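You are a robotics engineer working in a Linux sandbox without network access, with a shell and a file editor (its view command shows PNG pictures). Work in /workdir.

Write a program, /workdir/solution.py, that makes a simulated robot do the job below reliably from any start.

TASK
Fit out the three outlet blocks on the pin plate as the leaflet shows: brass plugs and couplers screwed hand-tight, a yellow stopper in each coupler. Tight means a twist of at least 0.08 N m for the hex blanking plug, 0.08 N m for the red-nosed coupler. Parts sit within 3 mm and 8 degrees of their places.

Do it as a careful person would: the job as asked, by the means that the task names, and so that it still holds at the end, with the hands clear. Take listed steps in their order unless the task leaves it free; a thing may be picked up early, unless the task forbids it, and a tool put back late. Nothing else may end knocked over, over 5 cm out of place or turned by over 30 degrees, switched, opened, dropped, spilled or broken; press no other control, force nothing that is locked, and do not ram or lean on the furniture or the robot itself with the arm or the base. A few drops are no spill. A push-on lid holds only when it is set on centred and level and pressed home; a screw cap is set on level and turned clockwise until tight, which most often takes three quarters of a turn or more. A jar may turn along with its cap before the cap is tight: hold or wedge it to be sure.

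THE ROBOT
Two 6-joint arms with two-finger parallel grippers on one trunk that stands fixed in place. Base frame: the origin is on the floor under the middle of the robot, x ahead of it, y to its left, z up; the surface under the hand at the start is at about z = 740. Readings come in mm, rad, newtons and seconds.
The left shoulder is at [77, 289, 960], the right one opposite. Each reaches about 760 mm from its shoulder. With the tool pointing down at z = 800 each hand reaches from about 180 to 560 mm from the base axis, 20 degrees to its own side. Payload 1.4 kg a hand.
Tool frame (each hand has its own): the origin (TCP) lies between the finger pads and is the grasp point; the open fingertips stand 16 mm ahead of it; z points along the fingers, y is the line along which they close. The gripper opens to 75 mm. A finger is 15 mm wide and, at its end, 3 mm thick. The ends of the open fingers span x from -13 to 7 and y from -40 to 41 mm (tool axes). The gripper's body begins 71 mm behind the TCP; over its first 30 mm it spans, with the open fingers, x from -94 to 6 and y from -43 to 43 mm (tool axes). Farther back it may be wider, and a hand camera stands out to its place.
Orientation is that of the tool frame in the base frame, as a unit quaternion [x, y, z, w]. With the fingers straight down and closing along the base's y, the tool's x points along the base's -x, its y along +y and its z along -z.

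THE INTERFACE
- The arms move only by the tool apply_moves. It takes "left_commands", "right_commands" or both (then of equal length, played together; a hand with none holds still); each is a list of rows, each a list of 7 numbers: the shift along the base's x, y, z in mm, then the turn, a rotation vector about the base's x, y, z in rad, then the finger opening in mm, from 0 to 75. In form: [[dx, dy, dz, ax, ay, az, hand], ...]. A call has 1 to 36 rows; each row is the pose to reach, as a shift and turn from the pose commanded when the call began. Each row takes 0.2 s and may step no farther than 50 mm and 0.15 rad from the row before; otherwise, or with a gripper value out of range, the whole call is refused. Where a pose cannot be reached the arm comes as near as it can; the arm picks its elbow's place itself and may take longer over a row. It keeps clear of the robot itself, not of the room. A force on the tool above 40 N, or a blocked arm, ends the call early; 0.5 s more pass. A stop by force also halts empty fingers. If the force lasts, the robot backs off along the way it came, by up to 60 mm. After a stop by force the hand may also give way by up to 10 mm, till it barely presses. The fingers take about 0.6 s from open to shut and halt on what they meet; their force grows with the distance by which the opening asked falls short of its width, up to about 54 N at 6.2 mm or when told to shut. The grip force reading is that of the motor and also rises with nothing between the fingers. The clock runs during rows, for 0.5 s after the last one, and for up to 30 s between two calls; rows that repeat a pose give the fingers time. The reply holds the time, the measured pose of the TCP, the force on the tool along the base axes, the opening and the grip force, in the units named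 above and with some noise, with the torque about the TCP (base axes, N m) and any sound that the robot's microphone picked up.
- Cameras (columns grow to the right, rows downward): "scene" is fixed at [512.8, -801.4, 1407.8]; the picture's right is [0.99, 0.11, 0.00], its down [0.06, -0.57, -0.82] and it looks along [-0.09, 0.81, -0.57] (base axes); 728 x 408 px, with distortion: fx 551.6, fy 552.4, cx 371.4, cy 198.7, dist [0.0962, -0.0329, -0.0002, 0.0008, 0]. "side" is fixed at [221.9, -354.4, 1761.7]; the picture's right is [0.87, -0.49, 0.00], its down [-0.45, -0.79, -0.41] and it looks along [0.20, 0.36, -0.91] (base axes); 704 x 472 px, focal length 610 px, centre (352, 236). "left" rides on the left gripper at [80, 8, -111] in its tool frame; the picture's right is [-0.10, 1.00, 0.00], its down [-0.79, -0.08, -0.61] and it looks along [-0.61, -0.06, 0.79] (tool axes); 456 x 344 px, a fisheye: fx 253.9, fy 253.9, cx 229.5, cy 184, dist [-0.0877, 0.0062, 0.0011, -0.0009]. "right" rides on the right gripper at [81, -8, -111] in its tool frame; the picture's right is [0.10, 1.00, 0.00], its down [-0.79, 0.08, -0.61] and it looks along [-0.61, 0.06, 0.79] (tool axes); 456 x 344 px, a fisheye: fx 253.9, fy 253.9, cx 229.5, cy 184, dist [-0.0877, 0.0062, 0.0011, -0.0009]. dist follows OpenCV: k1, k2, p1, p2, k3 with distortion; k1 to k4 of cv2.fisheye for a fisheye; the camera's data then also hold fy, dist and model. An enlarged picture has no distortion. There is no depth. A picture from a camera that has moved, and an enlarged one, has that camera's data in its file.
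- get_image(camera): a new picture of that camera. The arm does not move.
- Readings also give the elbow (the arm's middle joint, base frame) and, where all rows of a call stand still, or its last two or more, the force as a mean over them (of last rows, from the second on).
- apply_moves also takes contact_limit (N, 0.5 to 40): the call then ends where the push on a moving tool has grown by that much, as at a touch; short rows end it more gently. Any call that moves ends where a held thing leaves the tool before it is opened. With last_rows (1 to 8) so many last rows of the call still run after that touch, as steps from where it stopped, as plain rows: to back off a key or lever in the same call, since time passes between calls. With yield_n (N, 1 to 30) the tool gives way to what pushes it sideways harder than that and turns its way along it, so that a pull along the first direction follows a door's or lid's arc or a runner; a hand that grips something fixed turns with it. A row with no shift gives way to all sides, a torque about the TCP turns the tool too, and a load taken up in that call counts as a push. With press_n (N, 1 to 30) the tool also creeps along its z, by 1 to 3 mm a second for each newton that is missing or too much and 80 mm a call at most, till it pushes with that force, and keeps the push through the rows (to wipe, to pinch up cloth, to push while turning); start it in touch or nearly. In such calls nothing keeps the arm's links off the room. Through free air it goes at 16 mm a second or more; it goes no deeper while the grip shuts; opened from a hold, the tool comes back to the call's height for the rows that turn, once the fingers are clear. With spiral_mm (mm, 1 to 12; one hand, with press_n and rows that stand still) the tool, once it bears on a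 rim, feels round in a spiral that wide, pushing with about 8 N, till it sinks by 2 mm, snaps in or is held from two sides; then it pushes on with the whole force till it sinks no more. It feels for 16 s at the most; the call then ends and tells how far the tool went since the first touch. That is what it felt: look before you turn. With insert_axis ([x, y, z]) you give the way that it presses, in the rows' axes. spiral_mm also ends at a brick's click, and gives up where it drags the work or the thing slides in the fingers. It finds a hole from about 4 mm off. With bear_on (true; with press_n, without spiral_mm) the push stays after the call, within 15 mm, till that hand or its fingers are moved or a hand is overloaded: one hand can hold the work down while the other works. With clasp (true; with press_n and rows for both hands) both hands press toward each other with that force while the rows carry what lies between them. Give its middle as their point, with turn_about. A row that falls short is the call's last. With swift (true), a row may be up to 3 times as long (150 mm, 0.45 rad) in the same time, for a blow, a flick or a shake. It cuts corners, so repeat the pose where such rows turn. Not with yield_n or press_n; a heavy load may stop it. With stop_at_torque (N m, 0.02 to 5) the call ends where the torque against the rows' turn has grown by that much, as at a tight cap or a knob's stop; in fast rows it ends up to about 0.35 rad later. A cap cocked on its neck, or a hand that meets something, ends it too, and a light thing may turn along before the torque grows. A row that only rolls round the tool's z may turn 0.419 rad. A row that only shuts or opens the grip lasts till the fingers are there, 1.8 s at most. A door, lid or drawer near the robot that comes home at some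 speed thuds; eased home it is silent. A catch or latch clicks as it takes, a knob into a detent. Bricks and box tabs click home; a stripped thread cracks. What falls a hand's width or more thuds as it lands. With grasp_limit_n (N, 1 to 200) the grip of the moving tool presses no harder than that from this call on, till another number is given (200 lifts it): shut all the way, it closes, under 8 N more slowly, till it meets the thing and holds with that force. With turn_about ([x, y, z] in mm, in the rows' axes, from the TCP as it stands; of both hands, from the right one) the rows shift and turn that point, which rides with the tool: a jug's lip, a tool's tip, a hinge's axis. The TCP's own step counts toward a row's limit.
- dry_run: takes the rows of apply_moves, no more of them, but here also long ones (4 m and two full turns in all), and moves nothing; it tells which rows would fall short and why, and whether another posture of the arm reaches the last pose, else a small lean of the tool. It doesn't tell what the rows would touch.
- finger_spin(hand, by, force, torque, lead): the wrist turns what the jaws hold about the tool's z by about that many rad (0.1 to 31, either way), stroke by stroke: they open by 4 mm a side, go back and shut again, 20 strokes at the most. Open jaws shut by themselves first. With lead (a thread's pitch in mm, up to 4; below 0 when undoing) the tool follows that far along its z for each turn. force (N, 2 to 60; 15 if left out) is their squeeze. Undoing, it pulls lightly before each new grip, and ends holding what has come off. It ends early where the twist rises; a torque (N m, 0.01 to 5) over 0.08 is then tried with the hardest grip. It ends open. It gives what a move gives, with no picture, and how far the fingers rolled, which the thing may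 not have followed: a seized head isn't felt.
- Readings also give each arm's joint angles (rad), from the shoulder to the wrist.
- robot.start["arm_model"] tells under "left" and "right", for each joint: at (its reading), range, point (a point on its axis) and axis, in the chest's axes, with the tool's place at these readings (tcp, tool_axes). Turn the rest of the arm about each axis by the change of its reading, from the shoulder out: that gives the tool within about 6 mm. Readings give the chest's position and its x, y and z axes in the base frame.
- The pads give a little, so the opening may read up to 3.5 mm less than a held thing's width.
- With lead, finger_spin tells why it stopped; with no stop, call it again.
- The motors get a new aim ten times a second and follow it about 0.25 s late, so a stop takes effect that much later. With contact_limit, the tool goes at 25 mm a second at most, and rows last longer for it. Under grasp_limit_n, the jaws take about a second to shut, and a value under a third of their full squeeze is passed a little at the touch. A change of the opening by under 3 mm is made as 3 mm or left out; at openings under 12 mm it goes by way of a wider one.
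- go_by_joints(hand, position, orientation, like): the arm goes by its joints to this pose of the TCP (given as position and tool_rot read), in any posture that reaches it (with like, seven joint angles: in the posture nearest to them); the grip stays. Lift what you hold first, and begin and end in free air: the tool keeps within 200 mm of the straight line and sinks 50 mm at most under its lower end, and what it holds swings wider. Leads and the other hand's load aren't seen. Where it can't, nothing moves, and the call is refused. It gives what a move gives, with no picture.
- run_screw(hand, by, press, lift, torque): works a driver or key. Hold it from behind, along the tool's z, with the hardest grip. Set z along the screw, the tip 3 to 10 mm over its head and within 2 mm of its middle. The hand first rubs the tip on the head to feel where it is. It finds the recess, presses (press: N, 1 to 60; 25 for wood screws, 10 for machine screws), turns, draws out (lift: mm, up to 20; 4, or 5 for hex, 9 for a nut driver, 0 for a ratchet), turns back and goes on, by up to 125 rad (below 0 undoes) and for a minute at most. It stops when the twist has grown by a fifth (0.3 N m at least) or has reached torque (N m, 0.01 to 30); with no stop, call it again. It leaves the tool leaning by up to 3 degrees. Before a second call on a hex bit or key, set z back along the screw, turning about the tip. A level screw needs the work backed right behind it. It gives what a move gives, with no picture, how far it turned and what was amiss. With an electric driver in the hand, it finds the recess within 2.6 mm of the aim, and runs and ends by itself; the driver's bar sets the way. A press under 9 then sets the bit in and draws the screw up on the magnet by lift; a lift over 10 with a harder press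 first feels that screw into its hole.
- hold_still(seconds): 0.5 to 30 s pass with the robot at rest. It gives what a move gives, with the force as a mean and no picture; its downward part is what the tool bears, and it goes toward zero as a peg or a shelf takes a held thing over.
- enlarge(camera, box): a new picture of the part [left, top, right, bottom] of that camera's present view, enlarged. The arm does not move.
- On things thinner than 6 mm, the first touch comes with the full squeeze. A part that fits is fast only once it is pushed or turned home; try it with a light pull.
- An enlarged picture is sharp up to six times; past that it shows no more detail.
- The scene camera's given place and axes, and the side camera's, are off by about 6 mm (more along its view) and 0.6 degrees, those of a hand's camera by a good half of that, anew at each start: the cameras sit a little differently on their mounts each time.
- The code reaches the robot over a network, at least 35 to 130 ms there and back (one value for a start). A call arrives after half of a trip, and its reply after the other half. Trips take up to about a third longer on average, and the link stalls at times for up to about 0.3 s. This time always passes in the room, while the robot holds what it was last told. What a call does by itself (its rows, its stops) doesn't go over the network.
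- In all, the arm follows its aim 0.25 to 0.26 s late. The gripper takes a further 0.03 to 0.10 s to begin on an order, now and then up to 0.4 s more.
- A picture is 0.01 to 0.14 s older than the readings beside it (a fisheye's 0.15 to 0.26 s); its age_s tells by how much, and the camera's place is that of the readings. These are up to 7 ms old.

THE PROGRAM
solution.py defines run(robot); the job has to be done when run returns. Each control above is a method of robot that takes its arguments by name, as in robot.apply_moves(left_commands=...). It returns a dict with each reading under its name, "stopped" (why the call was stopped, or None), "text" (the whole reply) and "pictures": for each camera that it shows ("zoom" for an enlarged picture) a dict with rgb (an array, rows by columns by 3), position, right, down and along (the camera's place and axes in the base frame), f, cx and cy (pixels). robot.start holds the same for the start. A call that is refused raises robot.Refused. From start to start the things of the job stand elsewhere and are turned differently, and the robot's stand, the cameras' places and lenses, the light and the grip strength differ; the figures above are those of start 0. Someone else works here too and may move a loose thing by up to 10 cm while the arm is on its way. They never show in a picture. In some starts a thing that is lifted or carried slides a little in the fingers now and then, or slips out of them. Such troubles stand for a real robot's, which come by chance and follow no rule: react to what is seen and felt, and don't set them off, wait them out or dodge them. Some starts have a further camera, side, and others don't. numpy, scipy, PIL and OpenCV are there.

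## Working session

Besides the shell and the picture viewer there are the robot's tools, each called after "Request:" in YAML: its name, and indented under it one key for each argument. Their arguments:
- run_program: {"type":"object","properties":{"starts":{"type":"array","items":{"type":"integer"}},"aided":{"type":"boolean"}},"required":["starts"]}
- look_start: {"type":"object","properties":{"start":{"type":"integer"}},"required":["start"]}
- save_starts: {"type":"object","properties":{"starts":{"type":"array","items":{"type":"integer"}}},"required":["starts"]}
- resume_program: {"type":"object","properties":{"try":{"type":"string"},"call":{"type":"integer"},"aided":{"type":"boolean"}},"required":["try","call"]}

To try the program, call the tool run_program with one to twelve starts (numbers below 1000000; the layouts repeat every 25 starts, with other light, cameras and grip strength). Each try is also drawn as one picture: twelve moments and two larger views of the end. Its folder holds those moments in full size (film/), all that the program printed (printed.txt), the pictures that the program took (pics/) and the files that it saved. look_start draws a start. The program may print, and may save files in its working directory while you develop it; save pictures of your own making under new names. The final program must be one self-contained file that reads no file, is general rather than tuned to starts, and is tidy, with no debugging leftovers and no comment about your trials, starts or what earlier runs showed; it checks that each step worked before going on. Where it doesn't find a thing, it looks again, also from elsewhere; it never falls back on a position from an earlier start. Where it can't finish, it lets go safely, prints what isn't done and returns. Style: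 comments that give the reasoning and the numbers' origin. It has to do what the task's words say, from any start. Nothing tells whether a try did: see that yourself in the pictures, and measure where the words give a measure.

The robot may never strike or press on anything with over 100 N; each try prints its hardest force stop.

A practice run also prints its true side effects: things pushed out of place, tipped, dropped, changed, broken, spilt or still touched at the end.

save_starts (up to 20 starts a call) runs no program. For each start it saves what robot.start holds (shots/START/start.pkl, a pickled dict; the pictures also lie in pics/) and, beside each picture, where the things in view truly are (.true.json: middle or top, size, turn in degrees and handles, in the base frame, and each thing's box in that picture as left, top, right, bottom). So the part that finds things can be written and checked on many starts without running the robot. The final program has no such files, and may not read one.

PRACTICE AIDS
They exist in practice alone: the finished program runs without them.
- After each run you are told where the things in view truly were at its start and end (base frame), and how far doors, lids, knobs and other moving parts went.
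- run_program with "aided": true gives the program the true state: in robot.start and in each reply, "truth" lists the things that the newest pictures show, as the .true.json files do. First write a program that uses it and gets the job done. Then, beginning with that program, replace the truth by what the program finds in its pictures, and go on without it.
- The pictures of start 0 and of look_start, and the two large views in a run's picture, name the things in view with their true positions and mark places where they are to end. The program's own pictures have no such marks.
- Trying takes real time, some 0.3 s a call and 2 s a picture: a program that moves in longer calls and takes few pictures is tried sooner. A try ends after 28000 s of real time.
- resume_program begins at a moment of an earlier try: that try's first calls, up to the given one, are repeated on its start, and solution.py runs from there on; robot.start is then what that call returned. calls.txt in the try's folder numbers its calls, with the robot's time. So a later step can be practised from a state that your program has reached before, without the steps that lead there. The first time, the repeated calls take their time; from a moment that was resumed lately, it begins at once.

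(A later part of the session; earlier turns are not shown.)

```bash
cd /workdir && cat dev/src/10_geometry.py dev/src/30_bench.py dev/src/45_scene.py | grep -v '#D$'
```

```text
import copy
import functools

import cv2
import numpy as np
from scipy.spatial.transform import Rotation

# ---------------------------------------------------------------- geometry
# Lengths are in mm and angles in rad. Poses are 4x4 matrices; functions that take them also take stacks of them.

DEG = np.pi / 180
X, Y, Z = np.eye(3)


def unit(v):
    return v / (np.linalg.norm(v, axis=-1, keepdims=True) + 1e-12)


def rot(vector):
    vector = np.asarray(vector, float)
    if vector.ndim == 1:
        return cv2.Rodrigues(vector)[0]
    return Rotation.from_rotvec(vector.reshape(-1, 3)).as_matrix().reshape(vector.shape + (3,))


def rotvec(R):
    return Rotation.from_matrix(R).as_rotvec()


def pose(R=np.eye(3), p=(0, 0, 0)):
    R, p = np.asarray(R, float), np.asarray(p, float)
    T = np.zeros(np.broadcast_shapes(R.shape[:-2], p.shape[:-1]) + (4, 4))
    T[..., :3, :3], T[..., :3, 3], T[..., 3, 3] = R, p, 1
    return T


def inv(T):
    R = np.swapaxes(T[..., :3, :3], -1, -2)
    return pose(R, -(R @ T[..., :3, 3:])[..., 0])


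def apply(T, points):
    return np.asarray(points, float) @ np.swapaxes(T[..., :3, :3], -1, -2) + (T[..., None, :3, 3] if T.ndim > 2 else T[:3, 3])


def shifted(T, by):
    return pose(p=by) @ T


def turned(T, vector, about):
    """T turned by a rotation vector about a point."""
    R = rot(vector)
    return pose(R, about - R @ about) @ T


def placed(R, own, point):
    """The pose with the turn R that puts the body's point `own` on `point`."""
    return pose(R, point - R @ own)


def distance(a, b=0.0):
    return np.linalg.norm(a - b, axis=-1)


def ramp(value, low, high):
    return np.clip((value - low) / (high - low), 0, 1)


def lattice(*axes):
    return np.stack(np.meshgrid(*axes, indexing="ij"), -1).reshape(-1, len(axes)).astype(float)


def ring(angles):
    return np.stack([np.cos(angles), np.sin(angles), 0 * angles], -1)


def round_about(count):
    return np.arange(count) * 2 * np.pi / count


def step(x):
    """The small motion x = (shift, rotation vector) as a pose."""
    return pose(rot(x[3:]), x[:3])


def gap(A, B):
    """The x for which A @ step(x) = B."""
    D = inv(A) @ B
    return np.r_[D[:3, 3], rotvec(D[:3, :3])]


def blend(A, B, share):
    return A @ step(gap(A, B) * share)


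def wrap(angle, period=2 * np.pi):
    return (angle + period / 2) % period - period / 2


def heading(v):
    return np.arctan2(v[..., 1], v[..., 0])


def tool_turn(yaw, lean=0.0, cant=0.0):
    """Fingers down, pointing towards `yaw` by `lean` (the camera's side sinks), then canted about the tool's x."""
    yaw, lean, cant = (np.asarray(a, float)[..., None] for a in np.broadcast_arrays(yaw, lean, cant))
    return rot(yaw * Z) @ rot(-lean * Y) @ rot(cant * X) @ np.diag([-1.0, 1, -1])


def slopes(function, x, steps):
    """The value of a vector function and its Jacobian by differences."""
    value = function(x)
    return value, np.array([(function(x + d) - value) / d.sum() for d in np.diag(steps)]).T


class Trouble(Exception):
    """A step did not work."""


# ---------------------------------------------------------------- kinematics
# Link lengths as robot.start["arm_model"] gives them. The joint that the readings list third is fixed and left out.
# The elbow's lower limit is raised from the model's: at 0.24 rad the arm is straight.

SIDE = {"left": 1, "right": -1}
UPPER_ARM, FOREARM, FOREARM_KINK, WRIST_LINK = 264.0, np.hypot(60, 245), np.arctan2(60, 245), 74.0
WRIST_IN_TOOL = np.array([-44.0, 0, -166.3])
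JOINT_LOW = np.array([-2.58, -1.53, 0.48, -1.53, 0.04, -2.05])
JOINT_HIGH = np.array([3.01, 2.05, 3.05, 1.53, 3.10, 2.05])


def shoulder(side):
    return np.array([60.0, 300 * side, 960])


def forward(side, q):
    """The tool's pose at the joint angles q."""
    swing, sideways, roll = -side * q[..., :1], side * (np.pi / 2 - q[..., 4:5]), -side * q[..., 5:]
    angles, lengths = np.cumsum(q[..., 1:4], -1) - [0, FOREARM_KINK, 0], np.array([[UPPER_ARM], [FOREARM], [WRIST_LINK]])
    R = rot(swing * Z) @ rot(angles[..., 2:] * Y) @ rot(sideways * X) @ rot(roll * Z)
    wrist = shoulder(side) + ring(swing[..., 0]) * (20 + np.sin(angles) @ lengths) + Z * (np.cos(angles) @ lengths)
    return placed(R, WRIST_IN_TOOL, wrist)


def inverse(side, T):
    """Joint angles for tool poses, elbow up. Beyond reach, the elbow comes out under its limit."""
    x, z = T[..., :3, 0], T[..., :3, 2]
    wrist = T[..., :3, 3] + T[..., :3, :3] @ WRIST_IN_TOOL - shoulder(side)
    swing = heading(wrist)
    out = np.stack([np.cos(swing), np.sin(swing), 0 * swing], -1)
    pitch = np.arctan2((z * out).sum(-1), z[..., 2]) % (2 * np.pi)
    sideways = np.arccos(np.clip(-side * (z * np.cross(Z, out)).sum(-1), -1, 1))
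    unrolled = out * np.cos(pitch)[..., None] - Z * np.sin(pitch)[..., None]
    roll = -side * np.arctan2((x * np.cross(z, unrolled)).sum(-1), (x * unrolled).sum(-1))
    r = np.hypot(wrist[..., 0], wrist[..., 1]) - 20 - WRIST_LINK * np.sin(pitch)
    h = wrist[..., 2] - WRIST_LINK * np.cos(pitch)
    bend = np.arccos(np.clip((r * r + h * h - UPPER_ARM ** 2 - FOREARM ** 2) / (2 * UPPER_ARM * FOREARM), -1, 1))
    lift = np.arctan2(r, h) - np.arctan2(FOREARM * np.sin(bend), UPPER_ARM + FOREARM * np.cos(bend))
    elbow = bend + FOREARM_KINK
    return np.stack([-side * swing, lift, elbow, pitch - lift - elbow, sideways, roll], -1)


def joint_room(q):
    """How far the nearest joint is from its limit."""
    return np.minimum(q - JOINT_LOW, JOINT_HIGH - q).min(-1)


# ---------------------------------------------------------------- the bench
# All work is done in the board's frame: the origin is under the middle of the green board, x points from the plate's
# yellow stripe across the plate, z is the height over the floor. The sizes were measured in enlarged pictures.

TABLE_TOP, BOARD_TOP, RACK_TOP, PLATE_TOP = 740.0, 752.0, 758.0, 764.0
BOARD = (-150, 150, -330, 330)  # x from, x to, y from, y to
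RACK = (-115, 115, -310, -150)
PLATE = (-13.3, 96.7, -135, 135)
STRIPE = (-11.1, -2.1, -130, 130)
RACK_HOLES = [(np.array([x, y, RACK_TOP]), radius) for x, radius in ((-85, 6.3), (0, 8.75), (85, 8.5))
              for y in (-175, -230, -285)]
SEATS = [pose(p=(49.9, y, PLATE_TOP - 0.5)) for y in (-85, 0, 85)]  # where the blocks go: between the two pins of a pair

GREEN, WOOD, PALE_WOOD, SLATE, PAINT, METAL, HOLLOW = shade(
    [[135, 148, 118], [205, 155, 90], [225, 185, 125], [72, 78, 84], [235, 195, 50], [200, 195, 185], [45, 42, 38]])


def within(points, extent, inset=0.0):
    x, y = points[..., 0], points[..., 1]
    return (extent[0] + inset < x) & (x < extent[1] - inset) & (extent[2] + inset < y) & (y < extent[3] - inset)


def by_hole(points, margin):
    return np.any([distance(points[..., :2], centre[:2]) < radius + margin for centre, radius in RACK_HOLES], 0)


def ground(points, inset=0.0):
    """The bench's height under points. `inset` draws its steps back."""
    on_rack = within(points, RACK, inset)
    if on_rack.any():
        on_rack &= ~by_hole(points, inset)
    return np.select([within(points, PLATE, inset), on_rack, within(points, BOARD, inset)],
                     [PLATE_TOP, RACK_TOP, BOARD_TOP], TABLE_TOP)


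def slab_edges(extent, low, high, eye, spacing, colour_step, rounding=(0, 0)):
    """A slab's outline: the lower edge of the sides that face the eye, else the upper. Rounding draws them in."""
    x0, x1, y0, y1 = extent
    corners = np.array([[x0, y0, 0], [x1, y0, 0], [x1, y1, 0], [x0, y1, 0]], float)
    rows = []
    for a, b in zip(corners, np.roll(corners, -1, 0)):
        outwards = np.cross(unit(b - a), Z)
        z, inset = (low, rounding[0]) if (eye - a) @ outwards > 0 else (high, rounding[1])
        side = line_edges(a + z * Z, b + z * Z, outwards, spacing, colour_step)
        normal = unit(np.cross(b - a, eye - side[0, :3]))
        side[:, :3] -= inset * normal * np.sign(normal @ outwards)
        rows.append(side)
    return np.concatenate(rows)


def bench_edges(eye):
    rows = [slab_edges(BOARD, TABLE_TOP, BOARD_TOP, eye, 8, WOOD - GREEN),
            slab_edges(RACK, BOARD_TOP, RACK_TOP, eye, 6, GREEN - PALE_WOOD, (0.5, -0.2)),
            slab_edges(PLATE, BOARD_TOP, PLATE_TOP, eye, 5, GREEN - SLATE, (1.2, 0.45)),
            slab_edges(STRIPE, PLATE_TOP + 0.2, PLATE_TOP + 0.2, eye, 4, SLATE - PAINT)]
    for centre, radius in RACK_HOLES:
        # Only the near rim of a hole borders on the green below it; the far one borders on its wall.
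        rim = circle_edges(centre, radius, 14, PALE_WOOD - GREEN + 0.5)
        rows.append(rim[rim[:, 6:9] @ unit(eye - centre) > 0])
    return np.concatenate(rows)


def yellowness(shades):
    return np.minimum(shades[..., 0], shades[..., 1]) - shades[..., 2]


def board_guesses(picture):
    """Poses of the board, in the picture's frame, that put its stripe on a long yellow streak with slate beside it."""
    blur = cv2.GaussianBlur(picture.shades, (0, 0), 6)
    streaks = (yellowness(picture.shades) > yellowness(blur) + 0.25) & (picture.clear > 0)
    count, labels, stats, _ = cv2.connectedComponentsWithStats(streaks.astype(np.uint8))
    for label in 1 + np.argsort(-stats[1:, cv2.CC_STAT_AREA])[:4]:
        points = picture.at_height(np.argwhere(labels == label)[:, ::-1], PLATE_TOP)
        middle = points.mean(0)
        along = np.linalg.svd(points - middle, full_matrices=False)[2][0]
        length = np.ptp(points @ along)
        if not 80 < length < 340:
            continue
        middle = middle + along * (np.max((points - middle) @ along) - length / 2)
        inwards = min((np.cross(along, Z), np.cross(Z, along)),
                      key=lambda way: np.median(sample(picture.shades, picture.project(points + 25 * way))))
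        spare = max(0, STRIPE[3] - length / 2)
        for slide in np.unique([-spare, 0, spare]):
            yield pose(rot(heading(inwards) * Z), (middle + slide * along) * [1, 1, 0]) @ pose(p=-np.mean(STRIPE[:2]) * X)


# ---------------------------------------------------------------- the scene and its dangers

# The robot's deck juts out over the table's edge: its front, underside and top in the base frame, and its colour.
DECK_FRONT, DECK_LOW, DECK_TOP, DECK = 162.5, 795.0, 852.0, shade([35, 33, 32])
# The leaflet on its easel: half its width, its height, and how far it leans back for each mm of that.
LEAFLET_HALF, LEAFLET_HEIGHT, LEAFLET_SLANT = 210.0, 265.0, np.tan(35 * DEG)
WORK_AREA = (-215, 215, -420, 420)  # the board and a hand's width round it


class Thing:
    def __init__(self, kind, T, likeness, fitted=False):
        self.kind, self.pose, self.likeness = kind, T, likeness
        self.fitted, self.home = fitted, False  # whether it has been put into a slot, and seen to sit right down in it
        self.may_stay = False  # whether it is known to lie well till its turn comes

    @property
    def centre(self):
        return apply(self.pose, self.kind.centre)

    @property
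    def precarious(self):
        return self.kind is COUPLER and 0.15 < abs(self.pose[2, 2]) < 0.8

    def outline(self, eye):
        return moved_edges(self.pose, self.kind.outline(apply(inv(self.pose), eye)))

    def covers(self, eye, points, margin):
        """Whether the lines of sight to points run through the box round it."""
        eye, points = apply(inv(self.pose), eye), apply(inv(self.pose), points)
        box = np.array([self.kind.hull.min(0) - margin, self.kind.hull.max(0) + margin])
        crossings = (box - eye) / (points - eye + 1e-9)[..., None, :]
        return np.maximum(crossings.min(-2).max(-1), 0) < np.minimum(crossings.max(-2).min(-1), 1)

    def overlaps(self, other):
        cores = apply(self.pose, self.kind.core)[:, None], apply(other.pose, other.kind.core)
        return distance(*cores).min() < 0.75 * (self.kind.radius + other.kind.radius)


class Scene:
    def __init__(self):
        self.things = []
        self.misses = []  # the tool's poses at picks that have failed since the last good one
        self.base = np.eye(4)  # the robot's base in the board's frame
        # Till it is seen, the leaflet is taken to stand all along the far side of the work area.
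        self.leaflet, self.leaflet_half = pose(p=(WORK_AREA[1] - 15, 0, TABLE_TOP)), np.inf

    def add(self, thing):
        """Of two things in one place, the likelier one is kept."""
        rivals = [other for other in self.things if other.overlaps(thing)]
        if all(not other.fitted and other.likeness < thing.likeness for other in rivals) or thing.fitted:
            self.things = [other for other in self.things if other.fitted or other not in rivals] + [thing]

    def loose(self, *kinds):
        return [thing for thing in self.things if thing.kind in kinds and not thing.fitted]

    def supposing(self, gone=(), added=()):
        scene = copy.copy(self)
        scene.things = [thing for thing in self.things if thing not in gone] + list(added)
        return scene

    def surplus(self, kind):
        return sum(thing.kind is kind for thing in self.things) - len(SEATS)

    def missing(self):
        return [kind for kind in KINDS if self.surplus(kind) < 0]

    def weed(self):
        """A thing too many that seems to lie on the plate is its stripe or a pin."""
        for thing in sorted(self.loose(*KINDS), key=lambda thing: thing.likeness):
            if within(thing.centre, PLATE, -10) and self.surplus(thing.kind) > 0:
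                self.things.remove(thing)

    def landmarks(self, eye, stack=()):
        """The edges that tell an arm its place: those of a stack of things, else of the bench and the seated blocks."""
        parts = []
        for owner in stack or [None, *(thing for thing in self.things if thing.home and thing.kind is BLOCK)]:
            rows = owner.outline(eye) if owner else bench_edges(eye)
            for thing in self.things:
                if thing is not owner:
                    rows = rows[~thing.covers(eye, rows[:, :3], 2.5)]
            parts.append(rows[~self.behind_deck(eye, rows[:, :3])])
        return np.concatenate(parts)

    def hidden(self, thing, eye):
        """The share of a thing that the deck and other things hide."""
        points = apply(thing.pose, thing.kind.hull)
        covered = [other.covers(eye, points, 0) for other in self.things if other is not thing]
        return np.any([self.behind_deck(eye, points), *covered], 0).mean()

    def behind_deck(self, eyes, points):
        a, b = (np.asarray(p) @ self.base[:3, :3] - self.base[:3, 3] @ self.base[:3, :3] for p in (eyes, points))
        share = np.clip((a[..., 2] - DECK_TOP) / np.maximum(a[..., 2] - b[..., 2], 1), 0, 1)
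        return a[..., 0] + share * (b[..., 0] - a[..., 0]) < DECK_FRONT + 4

    def above(self, tools, height):
        """Tool poses drawn back from the bench. They keep to the pads' plane, and veer from the deck where it is near."""
        nearness = ramp(apply(inv(self.base), tools[..., :3, 3])[..., :1], DECK_FRONT + 80, DECK_FRONT + 40)
        way, closing = height * Z + 0.8 * nearness * max(height - 12, 0) * self.base[:3, 0], tools[..., :3, 1]
        return shifted(tools, way - closing * (way * closing).sum(-1, keepdims=True))

    def find_deck(self, pictures):
        """Corrects the base's place, which the arms give to a centimetre or so, by the deck's lower edge."""
        edge = line_edges([DECK_FRONT, -340, DECK_LOW], [DECK_FRONT, 340, DECK_LOW], X, 8, GREEN - DECK)
        pictures = [picture for picture in pictures if apply(inv(self.base), picture.eye[:3, 3])[0] > DECK_FRONT + 60]
        if pictures:
            fit = Fit(pictures, lambda _: edge, self.base, np.diag([10, 0, 0, 0, 0, DEG])[:, ::5], (30, 18, 10, 5, 3), noise=1)
            if fit.count > 20:
                self.base = fit.pose

    def find_leaflet(self, pictures):
        """Finds the leaflet's lower edge: paper above it, wood before it."""
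        x, y, yaw = lattice(np.arange(170, 330, 4), np.arange(-200, 201, 20), np.arange(-15, 16, 1.5) * DEG).T
        feet = pose(rot(yaw[:, None] * Z), np.c_[x, y, TABLE_TOP + 0 * x])
        edge = np.linspace(-LEAFLET_HALF, LEAFLET_HALF, 21)[:, None] * Y
        scores = np.zeros(len(feet))
        for picture in pictures:
            paper = ramp(picture.shades[..., 0] - picture.shades[..., 2], 0.6, 0.4)
            above, before = (picture.project(apply(feet, edge + offset)) for offset in ([4, 0, 6], [-7, 0, 0]))
            scores += ((sample(paper, above) - sample(paper, before) - 0.3) * picture.sees(above) * picture.sees(before)).sum(1)
        if scores.max() > 8:
            self.leaflet, self.leaflet_half = feet[scores.argmax()], LEAFLET_HALF + 20


def hand_points(shut, wide):
    """Points on the hand, as its fingers move between two openings, each with the room that it needs.

    The fingertips are placed by sight and may come near; farther back, errors grow.
    """
    points = []
    for z in (16, 8, 0, -10, -21, -33, -44, -54):
        x0, x1, thick = (np.interp(-z, -FINGER[:, 0], FINGER[:, i]) for i in (1, 2, 3))
        section = np.r_[lattice(np.linspace(x0, x1, int((x1 - x0) / 15) + 2), [wide / 2 + thick], [z]),
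                        lattice([x0, x1], [shut / 2], [z])]
        points += [np.c_[section * [1, side, 1], np.full(len(section), (16 - z) / 15)] for side in (-1, 1)]
    half = max(45, wide / 2 + 22)
    points += [lattice(np.linspace(-95, 7, 8), [-half, half], [-71, -101], [6]),
               lattice([-95, 7], np.linspace(-half, half, 7)[1:-1], [-71, -101], [6])]
    points += [lattice([x], [-22, 0, 22], [z], [6]) for x, z in ((102, -123), (89.5, -107), (72, -121), (85, -138))]  # camera
    points += [lattice([25, 42, 58], [-10, 10], [-115], [6]), lattice([-44], [0], [-130, -166, -240], [45])]  # bracket, wrist
    return np.concatenate(points)


def deck_room(tools, body):
    """For each tool pose in the base frame: the room that the points of `body` have to spare from the deck."""
    x, z = (tools[:, ::2, :] @ np.c_[body[:, :3], np.ones(len(body))].T).transpose(1, 0, 2)
    return (np.maximum(x - DECK_FRONT, np.maximum(z - DECK_TOP, DECK_LOW - z)) - body[:, 3]).min(1)


class Relief:
    """The heights of the bench and of what stands about, to rate poses of the hand by.

    Things `underfoot` count as bench, which the fingertips may all but touch.
    """

    CELL, CORNER, SHAPE = 2, np.array([-280, -560]), (380, 560)
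    REACHES = np.array([0, 2, 4, 8, 12, 16, 24, 34, 50, 70, 96], np.float32)
    PLACES = np.concatenate([np.indices(SHAPE).transpose(1, 2, 0) * CELL + CORNER, np.zeros(SHAPE + (1,))], -1)
    GROUND = ground(PLACES).astype(np.float32)

    def __init__(self, scene, underfoot=()):
        self.scene = scene
        x, y, _ = apply(inv(scene.leaflet), self.PLACES).transpose(2, 0, 1)
        heights = (TABLE_TOP + np.minimum(x / LEAFLET_SLANT, LEAFLET_HEIGHT)) * (x > 0) * (np.abs(y) < scene.leaflet_half)
        # Nothing is sought beyond the work area, so things of a hand's height are taken to stand there.
        heights = np.maximum(heights, (TABLE_TOP + 120) * (np.abs(self.PLACES[..., 1]) > WORK_AREA[3] + 60)).astype(np.float32)
        floor = self.GROUND.copy()
        for thing in scene.things:
            hull, target = apply(thing.pose, thing.kind.hull), floor if thing in underfoot else heights
            outline = cv2.convexHull(np.c_[self.cells(hull)[::-1]].astype(np.int32))
            np.maximum(target, cv2.fillConvexPoly(np.zeros_like(target), outline, hull[:, 2].max()), out=target)
        self.floor = np.max([self.spread(floor, reach) - 2 * reach for reach in (0, 2, 4)], 0)  # steps get a steep skirt
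        levels = [heights]
        for growth in np.diff(self.REACHES):
            levels.append(self.spread(levels[-1], growth))
        self.levels = np.stack(levels, -1)

    def spread(self, heights, reach):
        return cv2.dilate(heights, cv2.getStructuringElement(cv2.MORPH_ELLIPSE, (2 * int(reach / self.CELL) + 1,) * 2))

    def cells(self, points):
        return tuple(np.clip((points[..., i] - self.CORNER[i]) / self.CELL + 0.5, 0, self.SHAPE[i] - 1).astype(int) for i in (0, 1))

    def room(self, points):
        """How far points are from what stands about, sideways or upwards."""
        return np.minimum(points[..., 2:].astype(np.float32) - self.levels[self.cells(points)], self.REACHES).max(-1)

    def danger(self, tools, body):
        """For each tool pose: about 1 where the points of `body` have little room to spare, and 20 where they strike."""
        dangers = np.zeros(len(tools))
        for first in range(0, len(tools), 1000):
            points = apply(tools[first:first + 1000], body[:, :3])
            floor = (points[..., 2] - self.floor[self.cells(points)] - body[:, 3]).min(1)
            deck = deck_room(inv(self.scene.base) @ tools[first:first + 1000], body)
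            room = np.minimum((self.room(points) - body[:, 3]).min(1), deck)
            dangers[first:first + 1000] = 1.5 * np.exp(np.minimum(-floor / 1.5, 20)) + 12 * np.exp(-room / 3)
        return dangers
```

```bash
cd /workdir && cat dev/src/50_planning.py | grep -v '#D$'; sed -n 250,345p dev/src/60_job.py | grep -v '#D$'
```

```text
# ---------------------------------------------------------------- planning
# The hand cannot stand a lying part up in its port in one go, and not every port is in reach of the arm that can
# pick it. So a thing may be put down and gripped anew. Costs are on the scale of `Relief.danger`.

HOVER, CLOSE = 70, 25  # the heights from which a place is looked at, on the way down to it
HOPELESS = 25
STROKE = 8  # of the 24 spins: two flats of a hexagon
SPINS = pose(rot(round_about(24)[:, None] * Z))


class Slot:
    """Where a thing belongs: its pose there is `home`, and on its way down it first touches `depth` higher."""

    # The thread is 7.5 mm long, the stopper's stem 8; the pins stand 9 mm above the seat.
    PLACES = {BLOCK: (0 * Z, 9), PLUG: (BLOCK.PORTS[0] - 7.5 * Z, 7.5), COUPLER: (BLOCK.PORTS[1] - 7.5 * Z, 7.5),
              STOPPER: (BLOCK.PORTS[1] + (COUPLER.length - 7.5 - 8) * Z, 8)}

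    def __init__(self, kind, seat):
        place, self.depth = self.PLACES[kind]
        self.kind, self.seat, self.home = kind, seat, seat @ pose(p=place)
        self.mouth = self.home[:3, 3] + self.depth * Z
        self.threaded = kind in (PLUG, COUPLER)
        self.bearers = {BLOCK: (), STOPPER: (BLOCK, COUPLER)}.get(kind, (BLOCK,))
        self.thing = None  # what has been put in
        self.driven, self.done = False, False  # whether that has been screwed or pressed home, and seen to be there

    def __str__(self):
        return f"the {self.kind.name} of the {('right', 'middle', 'left')[1 + int(np.sign(self.seat[1, 3]))]} outlet"

    def stack(self, scene):
        """The fitted things on which this one is to sit."""
        return [thing for thing in scene.things
                if thing.fitted and thing.kind in self.bearers and abs(thing.pose[1, 3] - self.seat[1, 3]) < BLOCK.radius]


def grips(kind):
    """The poses in the tool's frame in which a thing can be held: by its sides at any lean, or by its ends."""
    leaning = tool_turn(0, round_about(72)).transpose(0, 2, 1)
    if kind is BLOCK:
        leaning = leaning[leaning[:, 2, 2] < -0.4]
        return placed(np.r_[leaning, leaning @ rot(np.pi * Z)], kind.pinch, PINCH)
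    # Fingers that come from its underside take it 5 mm sooner, for a part on its head has its grip right on the bench.
    sideways = placed(leaning @ rot(np.pi / 2 * Z), kind.pinch, PINCH) @ pose(p=np.outer(2.5 * (1 + leaning[:, 2, 2]), Z))
    # A long part that lies by a step of the bench may leave room for the fingers only lower down.
    lower = [sideways[np.abs(leaning[:, 2, 2]) < 0.8][::2] @ pose(p=by * Z) for by in np.arange(11, kind.pinch[2] - 10, 11)]
    return np.concatenate([sideways, *lower, placed(rot(np.outer([-1, 1], np.pi / 2 * X)), kind.centre, PINCH)])


def grip_width(kind, held):
    return np.where(np.abs(held[..., 1, 2]) > 0.7, kind.length, kind.width)


def grip_opening(kind, held):
    """9 mm to spare on each side is twice what the hand misses its place by."""
    return np.minimum(grip_width(kind, held) + 18, OPEN)


def squared(kind, T):
    """A resting thing's pose without the noise in its tilt; for a lying part, rolled so that its y axis is level."""
    axis = T[:3, 2]
    if abs(axis[2]) > 0.99:
        return turned(T, np.cross(axis, np.sign(axis[2]) * Z), apply(T, kind.centre))
    if kind is BLOCK or abs(axis[2]) > 0.8:
        return T
    level = unit(np.cross(Z, axis))
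    return pose(np.c_[np.cross(level, axis), level, axis], T[:3, 3])


def grounded(kind, R, spot):
    """The pose in which a thing with the turn R touches the bench, its centre over a spot."""
    return placed(R, kind.centre, spot - ((kind.hull - kind.centre) @ R[2]).min() * Z)


def levelled(kind, T):
    """The pose into which a thing drops when it is let go at T, on level ground."""
    centre, axis = apply(T, kind.centre), T[:3, 2]
    to = np.sign(axis[2]) * Z if abs(axis[2]) > 0.8 else unit(axis * [1, 1, 0])
    return grounded(kind, rot(np.cross(axis, to)) @ T[:3, :3], np.r_[centre[:2], ground(centre)])


def rate(arm, relief, kind, poses, helds):
    """The costs and the tool's poses for holding a thing at each of `poses` in each of the ways `helds`."""
    tools = poses[..., None, :, :] @ inv(helds)
    costs = np.full(tools.shape[:-2], np.inf)
    for width in np.unique(grip_width(kind, helds)):
        alike = grip_width(kind, helds) == width
        open_to = np.nonzero(alike & (tools[..., 2, 2] < -0.4) & (np.abs(tools[..., 2, 1]) < 0.6))
        low = tools[open_to]
        high = relief.scene.above(low, HOVER)
        joints = np.array([arm.joints_for(low), arm.joints_for(high)])
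        able = joint_room(joints).min(0) > 0
        open_to, low, high, joints = tuple(i[able] for i in open_to), low[able], high[able], joints[:, able]
        body = hand_points(width, grip_opening(kind, helds[alike][0]))
        close = relief.scene.above(low, CLOSE)
        # The robot itself keeps off the deck by its readings, and as if the fingers were open.
        deck = np.min([deck_room(forward(arm.side, q), hand_points(OPEN, OPEN)) for q in (*joints, arm.joints_for(close))], 0)
        unseen = sum(relief.scene.behind_deck((T @ arm.mount)[:, :3, 3], low[:, :3, 3] - 10 * relief.scene.base[:3, 0])
                     for T in (high, close))
        # Besides danger: joints near their limits, a stretched and shaky arm, a strong lean, a cant, an unusual grip.
        costs[open_to] = (relief.danger(low, body) + 12 * np.exp(-deck / 3) + 1.5 * unseen ** 2
                          + 4.5 * np.exp(-joint_room(joints).min(0) / 0.06) + 2 * ramp(joints[..., 2].min(0), 0.9, 0.5)
                          + 0.4 * low[:, 2, 0] ** 2 + 10 * low[:, 2, 1] ** 2 + 0.8 * (width != kind.width))
    return costs, tools


class Plan:
    """The cheapest ways into a slot, by either arm and over any rests on the bench."""

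    REGRIP = 2.5

    def __init__(self, scene, arms, slot):
        self.arms, self.slot, self.kind = arms, slot, slot.kind
        self.grips, self.spins = grips(self.kind), SPINS[:1] if self.kind is BLOCK else SPINS
        self.strays = [thing for thing in scene.loose(self.kind) if within(thing.centre, PLATE)]  # they have to be used first
        self.relief = Relief(scene)
        self.slot_relief = Relief(scene.supposing(gone=[slot.thing, *self.strays]), underfoot=slot.stack(scene))
        postures = self.kind.postures(12)
        self.rests = np.array([grounded(self.kind, R, spot) for spot in self.spots() for R in postures[:1] + postures[-12:]])
        room = self.relief.room(apply(self.rests, self.kind.hull[::3])).min(1)
        self.resting = self.REGRIP + 12 * np.exp(-room / 3)
        axes = self.grips[:, :3, 2]
        tilts = np.arccos(np.clip(axes @ axes.T, -1, 1))
        pinches = apply(inv(self.grips), PINCH[None])[:, 0]
        alike = (distance(pinches[:, None], pinches) < 2) & (self.grips[:, None, 1, 1] * self.grips[:, 1, 1] > -0.5)
        tilting = np.where(alike & (tilts < 1.05 * self.kind.steady), (tilts / self.kind.steady) ** 2, np.inf)

        # Value iteration: `to_go` is what is left to pay for a thing at each rest, `in_hand` for one in each grip.
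        taking = {arm: rate(arm, self.relief, self.kind, self.rests[:, None] @ self.spins, self.grips)[0].min(1) for arm in arms}
        leaving = {arm: (taking[arm][:, None] + tilting).min(2) + self.resting[:, None] for arm in arms}
        fitting = {arm: self.rate_fitting(arm, self.grips)[0].min(0) for arm in arms}
        self.to_go = np.full(len(self.rests), np.inf)
        for _ in range(5):
            self.in_hand = {arm: np.minimum(fitting[arm], (leaving[arm] + self.to_go[:, None]).min(0)) for arm in arms}
            self.to_go = np.min([(taking[arm] + self.in_hand[arm]).min(1) for arm in arms], 0)

    def spots(self):
        """Level places on the board and the rack, well away from other things and from each other."""
        places = lattice(np.arange(-126, 127, 14), np.arange(-300, 301, 14), [0])
        places[:, 2] = ground(places)
        under = places[:, None] + np.outer([0.5, 1], max(self.kind.size, 25) * ring(round_about(12))).reshape(-1, 3)
        room = np.minimum(self.relief.room(places), 70)
        level = np.all([ground(under, inset) == places[:, 2:] for inset in (-4, 4)], (0, 2))
        good = level & (places[:, 2] < PLATE_TOP)
        good &= room >= min(self.kind.size + 20, room[good].max())
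        spots = []
        for place in places[good][np.argsort(distance(places[good, :2]) - 3 * room[good])]:
            if all(distance(place, spot) > 55 for spot in spots):
                spots.append(place)
        return spots

    def rate_fitting(self, arm, helds):
        costs, tools = rate(arm, self.slot_relief, self.kind, self.slot.home @ self.spins, helds)
        # At a lean of about 0.3 rad the camera sees both the part's foot and the place it goes to.
        costs += ((np.arctan2(-tools[..., 2, 0], -tools[..., 2, 2]) - 0.3) / 0.35) ** 4
        costs[:, grip_width(self.kind, helds) != self.kind.width] = np.inf
        if self.slot.threaded:
            costs = np.max([np.roll(costs, turn, 0) for turn in range(STROKE + 1)], 0)
        return costs, tools

    def pick(self, scene, thing, near=None, loyalty=0):
        """The cost, the arm, the tool's pose and the grip for taking a thing. The arm and the tool's turn `near` are
        given up only to save more than `loyalty`."""
        T, relief = squared(self.kind, thing.pose), Relief(scene.supposing(gone=[thing]))
        if self.kind is BLOCK:
            # Pads that meet it askew roll it level with themselves.
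            rolls = np.arange(-3, 4) * 10 * DEG
            poses, askew = np.array([turned(T, roll * T[:3, 0], apply(T, BLOCK.pinch)) for roll in rolls]), (rolls / 0.2) ** 2
        else:
            poses, askew = T @ SPINS, (wrap(round_about(24), np.pi / 3) / 0.5) ** 2 * (self.kind is PLUG and abs(T[2, 2]) > 0.8)
        options = []
        for arm in self.arms:
            costs, tools = rate(arm, relief, self.kind, poses, self.grips)
            costs += askew[:, None] + self.in_hand[arm]
            costs += 3 * sum((np.abs(tools - miss) < [0.3, 0.3, 0.3, 30]).all((-2, -1)) for miss in scene.misses[-3:])
            change = np.minimum(distance(tools[..., :3, :3], near[1][:3, :3]).sum(-1) / 2, 1) if near and arm is near[0] else 1
            rank = costs + loyalty * change
            best = np.unravel_index(rank.argmin(), costs.shape)
            options.append((rank[best], costs[best], arm, tools[best], self.grips[best[1]]))
        return min(options, key=lambda option: option[0])[1:]

    def retake(self):
        """The arm, the grip and the pose at which strokes begin, for a part that is in the slot already."""
        helds = self.grips[:72]
        costs = np.array([self.rate_fitting(arm, helds)[0] for arm in self.arms])
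        if costs.min() > HOPELESS:
            raise Trouble("there is no room to grip it")
        arm, spin, grip = np.unravel_index(costs.argmin(), costs.shape)
        return self.arms[arm], helds[grip], self.slot.home @ self.spins[spin]

    def release(self, arm, may_fit):
        """For the thing that an arm holds: the tool's pose at letting go, and whether that is in the slot."""
        tilts = np.linspace(-1, 1, 5)
        helds = np.array([turned(arm.held, tilt * self.kind.steady * Y, PINCH) for tilt in tilts])
        costs, tools = rate(arm, self.relief, self.kind, self.rests[:, None] @ self.spins, helds)
        costs += tilts ** 2 + (self.resting + np.minimum(self.to_go, HOPELESS))[:, None, None]
        best = np.unravel_index(costs.argmin(), costs.shape)
        centre = apply(self.rests[best[0]], self.kind.centre)
        rest = grounded(self.kind, (tools[best] @ arm.held)[:3, :3], np.r_[centre[:2], ground(centre)])
        fit_costs, fit_tools = self.rate_fitting(arm, arm.held[None])
        if may_fit and fit_costs.min() < costs[best]:
            return fit_tools[fit_costs.argmin(), 0], True
        if costs[best] > 4 * HOPELESS:
            raise Trouble(f"there is no place to put the {self.kind.name} down")
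        return rest @ inv(arm.held), False
    def drag(self, block):
        """Draws a block away from the deck, with the shut fingertips 4 mm deep in one of its ports."""
        turns = tool_turn(*lattice(round_about(24), np.arange(-30, 16, 15) * DEG).T).transpose(0, 2, 1)
        hooks = np.concatenate([placed(turns, port, 12 * Z) for port in BLOCK.PORTS])
        relief = Relief(self.scene.supposing(gone=[block]))
        costs = np.array([rate(arm, relief, BLOCK, block.pose, hooks)[0] for arm in self.arms])
        if costs.min() > HOPELESS:
            raise self.lose(block, "seems to be out of reach")
        arm, hook = self.arms[costs.min(1).argmin()], inv(hooks[costs.min(0).argmin()])
        ways = 60 * ring(np.array([0, -25, 25, -50, 50]) * DEG)
        way = ways[np.minimum(relief.room(apply(block.pose, BLOCK.hull) + ways[:, None]).min(1), 20).argmax()]
        self.approach(arm, block.pose @ hook)
        self.find_again(block, afresh=True)
        arm.line(self.scene.above(block.pose @ hook, CLOSE))
        self.find_again(block, afresh=False)
        tool = block.pose @ hook
        arm.set_grip(0, 10)
        arm.line(self.scene.above(tool, 12), tool, speed=6)
        arm.follow([arm.joints_for(shifted(tool, share * way)) for share in ramp(np.arange(24), 3, 23)], -3.5 * Z)
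        block.pose = levelled(BLOCK, shifted(block.pose, 0.7 * (arm.tool - tool)[:3, 3]))  # it swings round behind the port
        self.withdraw()
        arm.set_grip(OPEN)
        self.find_again(block, afresh=True)

    def pick(self, plan, thing):
        kind = plan.kind
        cost, arm, tool, held = plan.pick(self.scene, thing)
        if kind is BLOCK and cost > HOPELESS / 2 and apply(inv(self.scene.base), thing.centre)[0] < DECK_FRONT + 90:
            return self.drag(thing)
        for loyalty in (1, 4, 10, 25):
            if cost > HOPELESS:
                raise self.lose(thing, "seems to leave no room for the fingers")
            self.approach(arm, tool)
            self.find_again(thing, afresh=True)
            cost, arm, tool, held = plan.pick(self.scene, thing, (arm, tool), loyalty)
            change = gap(arm.tool, self.scene.above(tool, HOVER))
            if arm is self.arm and distance(change[:3]) < 25 and distance(change[3:]) < 0.35 and cost < HOPELESS:
                break
        else:
            raise self.lose(thing, "looks different from every side")
        self.grasp(thing, tool, held)
        self.scene.things.remove(thing)
        self.check_hold()
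        self.withdraw()
        self.gauge()
        self.scene.misses = []

    def let_go(self):
        """Opens the fingers and takes the hand away."""
        arm = self.arm
        kind, arm.cargo = arm.cargo, None
        arm.set_grip(min(max(grip_opening(kind, arm.held), arm.opening + 8), OPEN))
        self.withdraw()
        arm.set_grip(OPEN)

    def put_down(self, tool):
        arm, kind = self.arm, self.arm.cargo
        centre = apply(tool @ arm.held, kind.centre)
        self.approach(arm, tool)
        self.look()
        self.gauge()
        rest = grounded(kind, (tool @ arm.held)[:3, :3], np.r_[centre[:2], ground(centre)])
        tool = rest @ inv(arm.held)
        arm.line(self.scene.above(tool, 14))
        self.look()
        arm.line(tool, speed=4)
        arm.bear(arm.joints_for(tool), -2.5 * Z)
        arm.bear(arm.q, 0 * Z)
        thing = Thing(kind, levelled(kind, arm.tool @ arm.held), 1)
        thing.may_stay = True
        self.scene.things.append(thing)
        self.let_go()
        self.find_again(thing, afresh=True)

    # ---- fitting

    def register(self, slot, strict=False):
        """Measures the held thing and its slot in one picture, so that the camera's errors cancel. Gives how far the
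        thing's underside is from the slot's mouth. If `strict`, it is trouble that the slot does not show."""
        arm, stack = self.arm, slot.stack(self.scene)
        arm.shaken()
        zoom = self.zoom((apply(slot.seat, BLOCK.HEIGHT * Z) + 2 * slot.mouth) / 3, 55 if stack else 85)
        self.gauge(zoom, min(slot.mouth[2] + 1 - (arm.tool @ arm.held)[2, 3], slot.depth - 0.3))
        pictures = [zoom] if stack else [arm.masked(arm.picture()), zoom]
        if not arm.locate(pictures, lambda eye: self.scene.landmarks(eye, stack)) and strict:
            raise Trouble("its place is not to be seen")
        return (arm.tool @ arm.held)[:3, 3] - slot.mouth
```

```bash
cd /workdir && cat dev/src/40_arm.py | grep -v '#D$'; cat dev/build.py; head -30 solution.py
```

```text
# ---------------------------------------------------------------- an arm

OPEN, EMPTY = 75.0, 5.0  # the fingers' openings: the widest, and one at which they hold nothing
PINCH = np.array([0.0, 0, 11])  # things are gripped 5 mm from the fingertips, as most of them lie low
# A finger's sections from tip to root: z, x from, x to, thickness (tool axes).
FINGER = np.array([[16, -6, 6.3, 3], [-10, -30, 6.3, 7], [-33, -51, 6.3, 15], [-44, -66, 6.3, 19], [-54, -95, 6.3, 22],
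                   [-71, -95, 6.3, 22]])
BODY = lattice([-94, 7], [-45, 45], [-60, -101])


def finger_points(opening, side, grow=0.0):
    return np.array([[x, side * (opening / 2 + y), z + grow] for z, x0, x1, thick in FINGER
                     for x in (x0 - grow, x1 + grow) for y in (-grow, thick + grow)])


def fingertip_edges(opening):
    """The fingertips' outline as the hand camera sees it: the pad's slant and end, the tip and the back."""
    rows = []
    for side in (-1, 1):
        corners = np.array([[-21, 0, -1.6], [-6, 0, 14.4], [5.8, 0, 14.4], [5.8, 1.2, 14.4], [6.2, 1.6, 14.9],
                            [6.2, 2.7, 14.9], [6.3, 3.25, 12.4], [6.3, 6.6, -7.6]])
        corners = (corners + opening / 2 * Y) * [1, side, 1]
        for i, outwards, spacing in ((0, -side * Y, 1.5), (1, -side * Y, 1), (2, Z + X, 0.25), (4, Z + X, 0.25),
                                     (6, side * Y, 1.2)):
            rows.append(line_edges(corners[i], corners[i + 1], outwards, spacing))
    return np.concatenate(rows)


def with_midpoints(points):
    """A convex body's corners and points between them, since a fisheye bends its edges."""
    return ((points[:, None] + points[None]) / 2).reshape(-1, 3)


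class Arm:
    """Moves one arm in the board's frame.

    The readings are the motors'. A Kalman filter, fed by the hand camera's pictures of the bench, keeps what
    separates them from the truth: an offset per joint, the place of the arm's foot, and a rest that belongs to
    the present posture and fades as the arm moves on.
    """

    DOUBT = np.r_[np.array([2, 3, 4, 4, 3, 3]) * DEG, 30, 30, 20, 0.7 * DEG, 0.7 * DEG, 3 * DEG]
    REST = np.r_[1.0, 1.0, 0.7, 0.25 * DEG, 0.25 * DEG, 0.2 * DEG]
    UPSET = np.diag(np.r_[DOUBT / 4, REST] ** 2)  # in a posture unlike all earlier ones, it can be this much farther off
    FRICTION = np.array([0.15, 0.60, 0.35, 0.30, 0.30, 0.35]) * DEG  # it leaves each joint this far behind its aim
    STIFFNESS = np.array([80, 80, 80, 10, 10, 10])  # N m for each rad that a joint is short of its aim

    def __init__(self, robot, hand):
        self.robot, self.hand, self.side = robot, hand, SIDE[hand]
        self.q = None
        self.read(robot.start)
        self.lens = robot.start["pictures"][hand]
        axes = Rotation.from_matrix(np.c_[self.lens["right"], self.lens["down"], self.lens["along"]]).as_matrix()
        self.mount = inv(forward(self.side, self.q)) @ pose(axes, self.lens["position"])
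        self.foot = np.eye(4)
        self.errors = np.zeros(18)
        self.doubt = np.diag(np.r_[self.DOUBT, self.REST] ** 2)
        self.aim, self.grip = self.q.copy(), OPEN
        self.way, self.sweeps = np.zeros(6), 1  # how each joint moved last; the long moves since the aim was lost
        self.partner = None
        self.cargo, self.held = None, None  # the kind of thing in the fingers, and its pose in the tool's frame

    def call(self, control, **arguments):
        try:
            return getattr(self.robot, control)(**arguments)
        except self.robot.Refused as refusal:
            raise Trouble(f"the robot refused: {refusal}")

    # ---- where it is

    def read(self, reply):
        last = self.q
        turn = Rotation.from_quat(reply[self.hand + "_tool_rot"]).as_matrix()
        self.q = inverse(self.side, pose(turn, reply[self.hand + "_position"]))
        self.opening, self.twist = reply[self.hand + "_grip_width"], reply[self.hand + "_ft_torque"][2]
        if last is not None:
            kept = np.exp(-np.abs(self.q - last).sum() / 0.8 - 0.03)
            fade = np.r_[np.ones(12), np.full(6, kept)]
            self.errors *= fade
            self.doubt = self.doubt * np.outer(fade, fade) + np.diag(np.r_[np.zeros(12), (1 - kept ** 2) * self.REST ** 2])

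    def shaken(self):
        """Contact takes up the play in the joints, by millimetres that no reading shows."""
        self.doubt[12:, 12:] += np.diag((2.5 * self.REST) ** 2)

    def mounting(self, errors):
        pivot = pose(p=shoulder(self.side))
        return self.foot @ pivot @ step(errors[6:12]) @ inv(pivot)

    def tool_at(self, q, errors=None):
        errors = self.errors if errors is None else errors
        return self.mounting(errors) @ forward(self.side, q + errors[:6]) @ step(errors[12:])

    @property
    def tool(self):
        return self.tool_at(self.q)

    def joints_for(self, T):
        return inverse(self.side, inv(self.mounting(self.errors)) @ T @ inv(step(self.errors[12:]))) - self.errors[:6]

    # ---- looking

    def picture(self):
        return Picture(self.call("get_image", camera=self.hand)["pictures"][self.hand], self.tool @ self.mount)

    def enlarged(self, point, radius):
        """An enlarged picture of a ball round a point."""
        wide = Picture(self.lens, self.tool @ self.mount)
        centre = wide.project(point)
        if not wide.sees(centre):
            raise Trouble("a place to be looked at is out of view")
        half = max(radius * wide.scale(point), 38)  # a smaller box would be enlarged beyond sharpness
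        box = np.r_[np.maximum(centre - half, 0), np.minimum(centre + half, wide.size)].round().astype(int).tolist()
        return Picture(self.call("enlarge", camera=self.hand, box=box)["pictures"]["zoom"], wide.eye)

    def masked(self, picture):
        for body in (BODY, finger_points(self.opening, 1, 2), finger_points(self.opening, -1, 2)):
            picture.hide(apply(inv(self.mount), with_midpoints(body)))
        return picture

    def locate(self, pictures, outline=bench_edges):
        """Corrects the tool's pose, and the pictures' with it, by known edges in them."""
        eye = self.tool @ self.mount
        J = slopes(lambda errors: gap(eye, self.tool_at(self.q, errors) @ self.mount), self.errors, np.full(18, 1e-4))[1]
        # The bench is fitted in the expected camera's frame, so its motion there is the camera's, reversed.
        for picture in pictures:
            picture.eye = np.eye(4)
            if self.cargo:
                picture.hide(apply(inv(self.mount) @ self.held, grown(self.cargo, 1.5)))

        def attempt(doubt):
            prior = J @ doubt @ J.T
            pixels = 3 * np.sqrt(np.trace(prior[:3, :3]) + 200 ** 2 * np.trace(prior[3:, 3:])) * pictures[0].focal[0] / 200
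            reaches = [reach for reach in (30, 24, 18, 10) if reach < 1.3 * pixels] + [6, 4, 3]
            return doubt, prior, Fit(pictures, lambda point: moved_edges(inv(eye), outline(apply(eye, point))), np.eye(4),
                                     np.linalg.cholesky(prior), reaches)

        doubt, prior, fit = attempt(self.doubt)
        if fit.share < 0.6:
            bolder = attempt(self.doubt + self.UPSET)
            if bolder[2].count > 1.2 * fit.count:
                doubt, prior, fit = bolder
        good = fit.share > 0.4 and fit.count * fit.share > 16
        if good:
            gain = doubt @ J.T @ np.linalg.inv(prior)
            self.errors = self.errors + gain @ gap(fit.pose, np.eye(4))
            self.doubt = doubt - gain @ (prior - fit.spread) @ gain.T + np.diag(np.r_[np.zeros(12), self.REST / 6] ** 2)
        for picture in pictures:
            picture.eye = self.tool @ self.mount
        return good

    def correct(self, seen, known):
        """Corrects the tool's pose by a single point that is seen off its known place."""
        own = apply(inv(self.tool), seen)
        J = slopes(lambda errors: apply(self.tool_at(self.q, errors), own), self.errors, np.full(18, 1e-4))[1]
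        doubt = self.doubt + self.UPSET
        change = doubt @ J.T @ np.linalg.solve(J @ doubt @ J.T, known - seen)
        self.errors, self.doubt = self.errors + change, self.doubt + np.outer(change, change)

    def find_fingers(self):
        """Corrects the camera's place on the hand by where the open fingertips show."""
        mount = self.mount
        for picture, doubt, reaches in ((self.picture(), 4, (16, 12, 8, 5, 3, 2)),
                                        (self.enlarged(apply(self.tool, 5 * Z), 55), 1, (5, 3, 3))):
            picture.eye = mount
            fit = Fit([picture], lambda _: fingertip_edges(self.opening), np.eye(4), doubt * np.eye(6)[:, :3], reaches)
            if fit.share < 0.5:
                return False
            mount = inv(fit.pose) @ mount
        self.mount = mount
        return True

    def find_board(self):
        picture = self.masked(self.picture())
        eyes = [inv(board) @ picture.eye for board in board_guesses(picture)]
        picture.eye = np.eye(4)
        # A camera that is 6 degrees off still looks at the board, so the doubt is a turn about it as well as a shift.
        fits = [(Fit([picture], lambda point: moved_edges(inv(eye), bench_edges(apply(eye, point))), np.eye(4),
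                     np.diag(np.r_[20, 20, 20, np.full(3, 4 * DEG)]), (30, 24, 18, 12, 8, 5, 3, 3)), eye) for eye in eyes]
        fits = [(fit, eye) for fit, eye in fits if fit.count >= 120 and fit.share > 0.5]
        if not fits:
            return False
        fit, eye = max(fits, key=lambda pair: pair[0].count)
        # First the foot is set so that the tool is roughly right; the filter then shares out what is left.
        tool, read = eye @ inv(self.mount @ fit.pose), forward(self.side, self.q)
        turn = rot(heading((tool[:3, :3] @ read[:3, :3].T)[:, 0]) * Z)
        self.foot = pose(turn, (tool[:3, 3] - turn @ read[:3, 3]) * [1, 1, 0])
        self.errors, self.doubt = np.zeros(18), np.diag(np.r_[self.DOUBT, self.REST] ** 2)
        for _ in range(4):
            now = self.tool
            J = slopes(lambda errors: gap(now, self.tool_at(self.q, errors)), self.errors, np.full(18, 1e-4))[1]
            gain = self.doubt @ J.T @ np.linalg.inv(J @ self.doubt @ J.T)
            self.errors = gain @ (gap(now, tool) + J @ self.errors)
        self.doubt = self.doubt - 0.995 * gain @ J @ self.doubt
        return self.locate([picture])

    # ---- moving

    def strain(self, q, force):
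        """How far the aims must lead the joints for the held thing's underside, or the fingers, to exert a force."""
        point, weight = (self.held[:3, 3], self.cargo.weight) if self.cargo else (PINCH, 0)
        J = slopes(lambda q: apply(self.tool_at(q), point), q, np.full(6, 1e-4))[1]
        return J.T @ (force + weight * Z) / 1000 / self.STIFFNESS

    def send(self, aims, **options):
        """Plays joint aims as rows. Gives whether they ran to their end; a stop that was not asked for is trouble."""
        steps = [self.aim]
        for aim in np.clip(aims, JOINT_LOW - 0.04, JOINT_HIGH + 0.04):
            x = gap(forward(self.side, steps[-1]), forward(self.side, aim))
            count = int(max(distance(x[:3]) / 46, distance(x[3:]) / 0.14)) + 1
            steps += list(np.linspace(steps[-1], aim, count + 1)[1:])
        for first in range(1, len(steps), 36):
            start = forward(self.side, self.aim)
            rows = [[*(T[:3, 3] - start[:3, 3]), *rotvec(T[:3, :3] @ start[:3, :3].T), self.grip]
                    for T in forward(self.side, np.array(steps[first:first + 36]))]
            reply = self.call("apply_moves", **{self.hand + "_commands": np.round(rows, 5).tolist()}, **options)
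            self.read(reply)
            self.aim = steps[first:first + 36][-1]
            if reply["stopped"] is not None or "out of reach" in reply["text"]:
                self.aim, self.sweeps = self.q.copy(), 1
                if reply["stopped"] is not None:  # the robot then aims both arms at where they are
                    self.partner.read(reply)
                    self.partner.aim = self.partner.q.copy()
                if "stop_at_torque" not in options or reply["stopped"] is None:
                    raise Trouble(f"the arm stopped: {reply['stopped'] or 'out of reach'}")
                return False
        return True

    def follow(self, path, force=0 * Z, rest=2, **options):
        """Runs through joint angles, each joint led by what friction keeps it behind, and by its strain."""
        aims, last = [], self.q
        for q in path:
            self.way = np.where(np.abs(q - last) > 0.02 * DEG, np.sign(q - last), self.way)
            aims.append(q + self.way * self.FRICTION + self.strain(q, force))
            last = q
        return self.send(aims + aims[-1:] * rest, **options)

    def paced(self, path_at, speed):
        """Samples a path of joint angles over 0..1 into rows, easing in and out. Speed is in mm a row."""
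        shares = np.linspace(0, 1, 25)
        poses = forward(self.side, np.array([path_at(share) for share in shares]))
        gaps = np.array([gap(a, b) for a, b in zip(poses, poses[1:])])
        lengths = np.r_[0, np.cumsum(np.maximum(distance(gaps[:, :3]), 330 * distance(gaps[:, 3:])) + 1e-6)]
        t = np.linspace(0, 1, int(np.ceil(1.3 * lengths[-1] / speed)) + 2)[1:]
        eased = t - 0.3 * np.sin(2 * np.pi * t) / (2 * np.pi)
        return [path_at(share) for share in np.interp(eased * lengths[-1], lengths, shares)]

    def sweep(self, path_at, speed=34):
        """A long move through free air. On average it falls short by as much as the robot's aim differs from ours."""
        self.follow(self.paced(path_at, speed))
        self.sweeps = min(self.sweeps + 1, 6)
        self.aim = self.aim - (path_at(1) - self.q) / self.sweeps

    def swing(self, q):
        start = self.q
        self.sweep(lambda share: start + share * (q - start))

    def line(self, *poses, speed=15):
        """Goes straight from pose to pose."""
        poses = (self.tool, *poses)

        def path_at(share):
            leg = min(int(share * (len(poses) - 1)), len(poses) - 2)
            return self.joints_for(blend(poses[leg], poses[leg + 1], share * (len(poses) - 1) - leg))
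        self.follow(self.paced(path_at, speed))

    def bear(self, q, force):
        """Aims at joint angles such that the held thing's underside exerts a force there."""
        aim = q + self.strain(q, force)
        self.send([*np.linspace(self.aim, aim, 4)[1:], aim])

    def set_grip(self, opening, force=200):
        self.grip = opening
        self.send([self.aim] * 2, grasp_limit_n=force)
"""build.py final | build.py [state] [extra.py ...]"""
import sys,glob,re,base64,os
s=''.join(open(p).read() for p in sorted(glob.glob('/workdir/dev/src/*.py')))
if sys.argv[1:]==['final']:
    s=''.join(l for l in s.splitlines(True) if not l.rstrip().endswith('#D'))
else:
    for extra in ['/workdir/dev/hooks.py']+sys.argv[1:]: s+='\n\n'+(('STATE = %r\n'%base64.b64encode(open(extra,'rb').read())) if extra.endswith('.state') else open(extra).read())
open('/workdir/solution.py','w').write(s)
os.chdir('/tmp'); exec(compile(s,'solution.py','exec'),{'__name__':'x'})
import copy
import functools

import cv2
import numpy as np
from scipy.spatial.transform import Rotation

# ---------------------------------------------------------------- geometry
# Lengths are in mm and angles in rad. Poses are 4x4 matrices; functions that take them also take stacks of them.

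DEG = np.pi / 180
X, Y, Z = np.eye(3)


def unit(v):
    return v / (np.linalg.norm(v, axis=-1, keepdims=True) + 1e-12)


def rot(vector):
    vector = np.asarray(vector, float)
    if vector.ndim == 1:
        return cv2.Rodrigues(vector)[0]
    return Rotation.from_rotvec(vector.reshape(-1, 3)).as_matrix().reshape(vector.shape + (3,))


def rotvec(R):
    return Rotation.from_matrix(R).as_rotvec()


def pose(R=np.eye(3), p=(0, 0, 0)):
```

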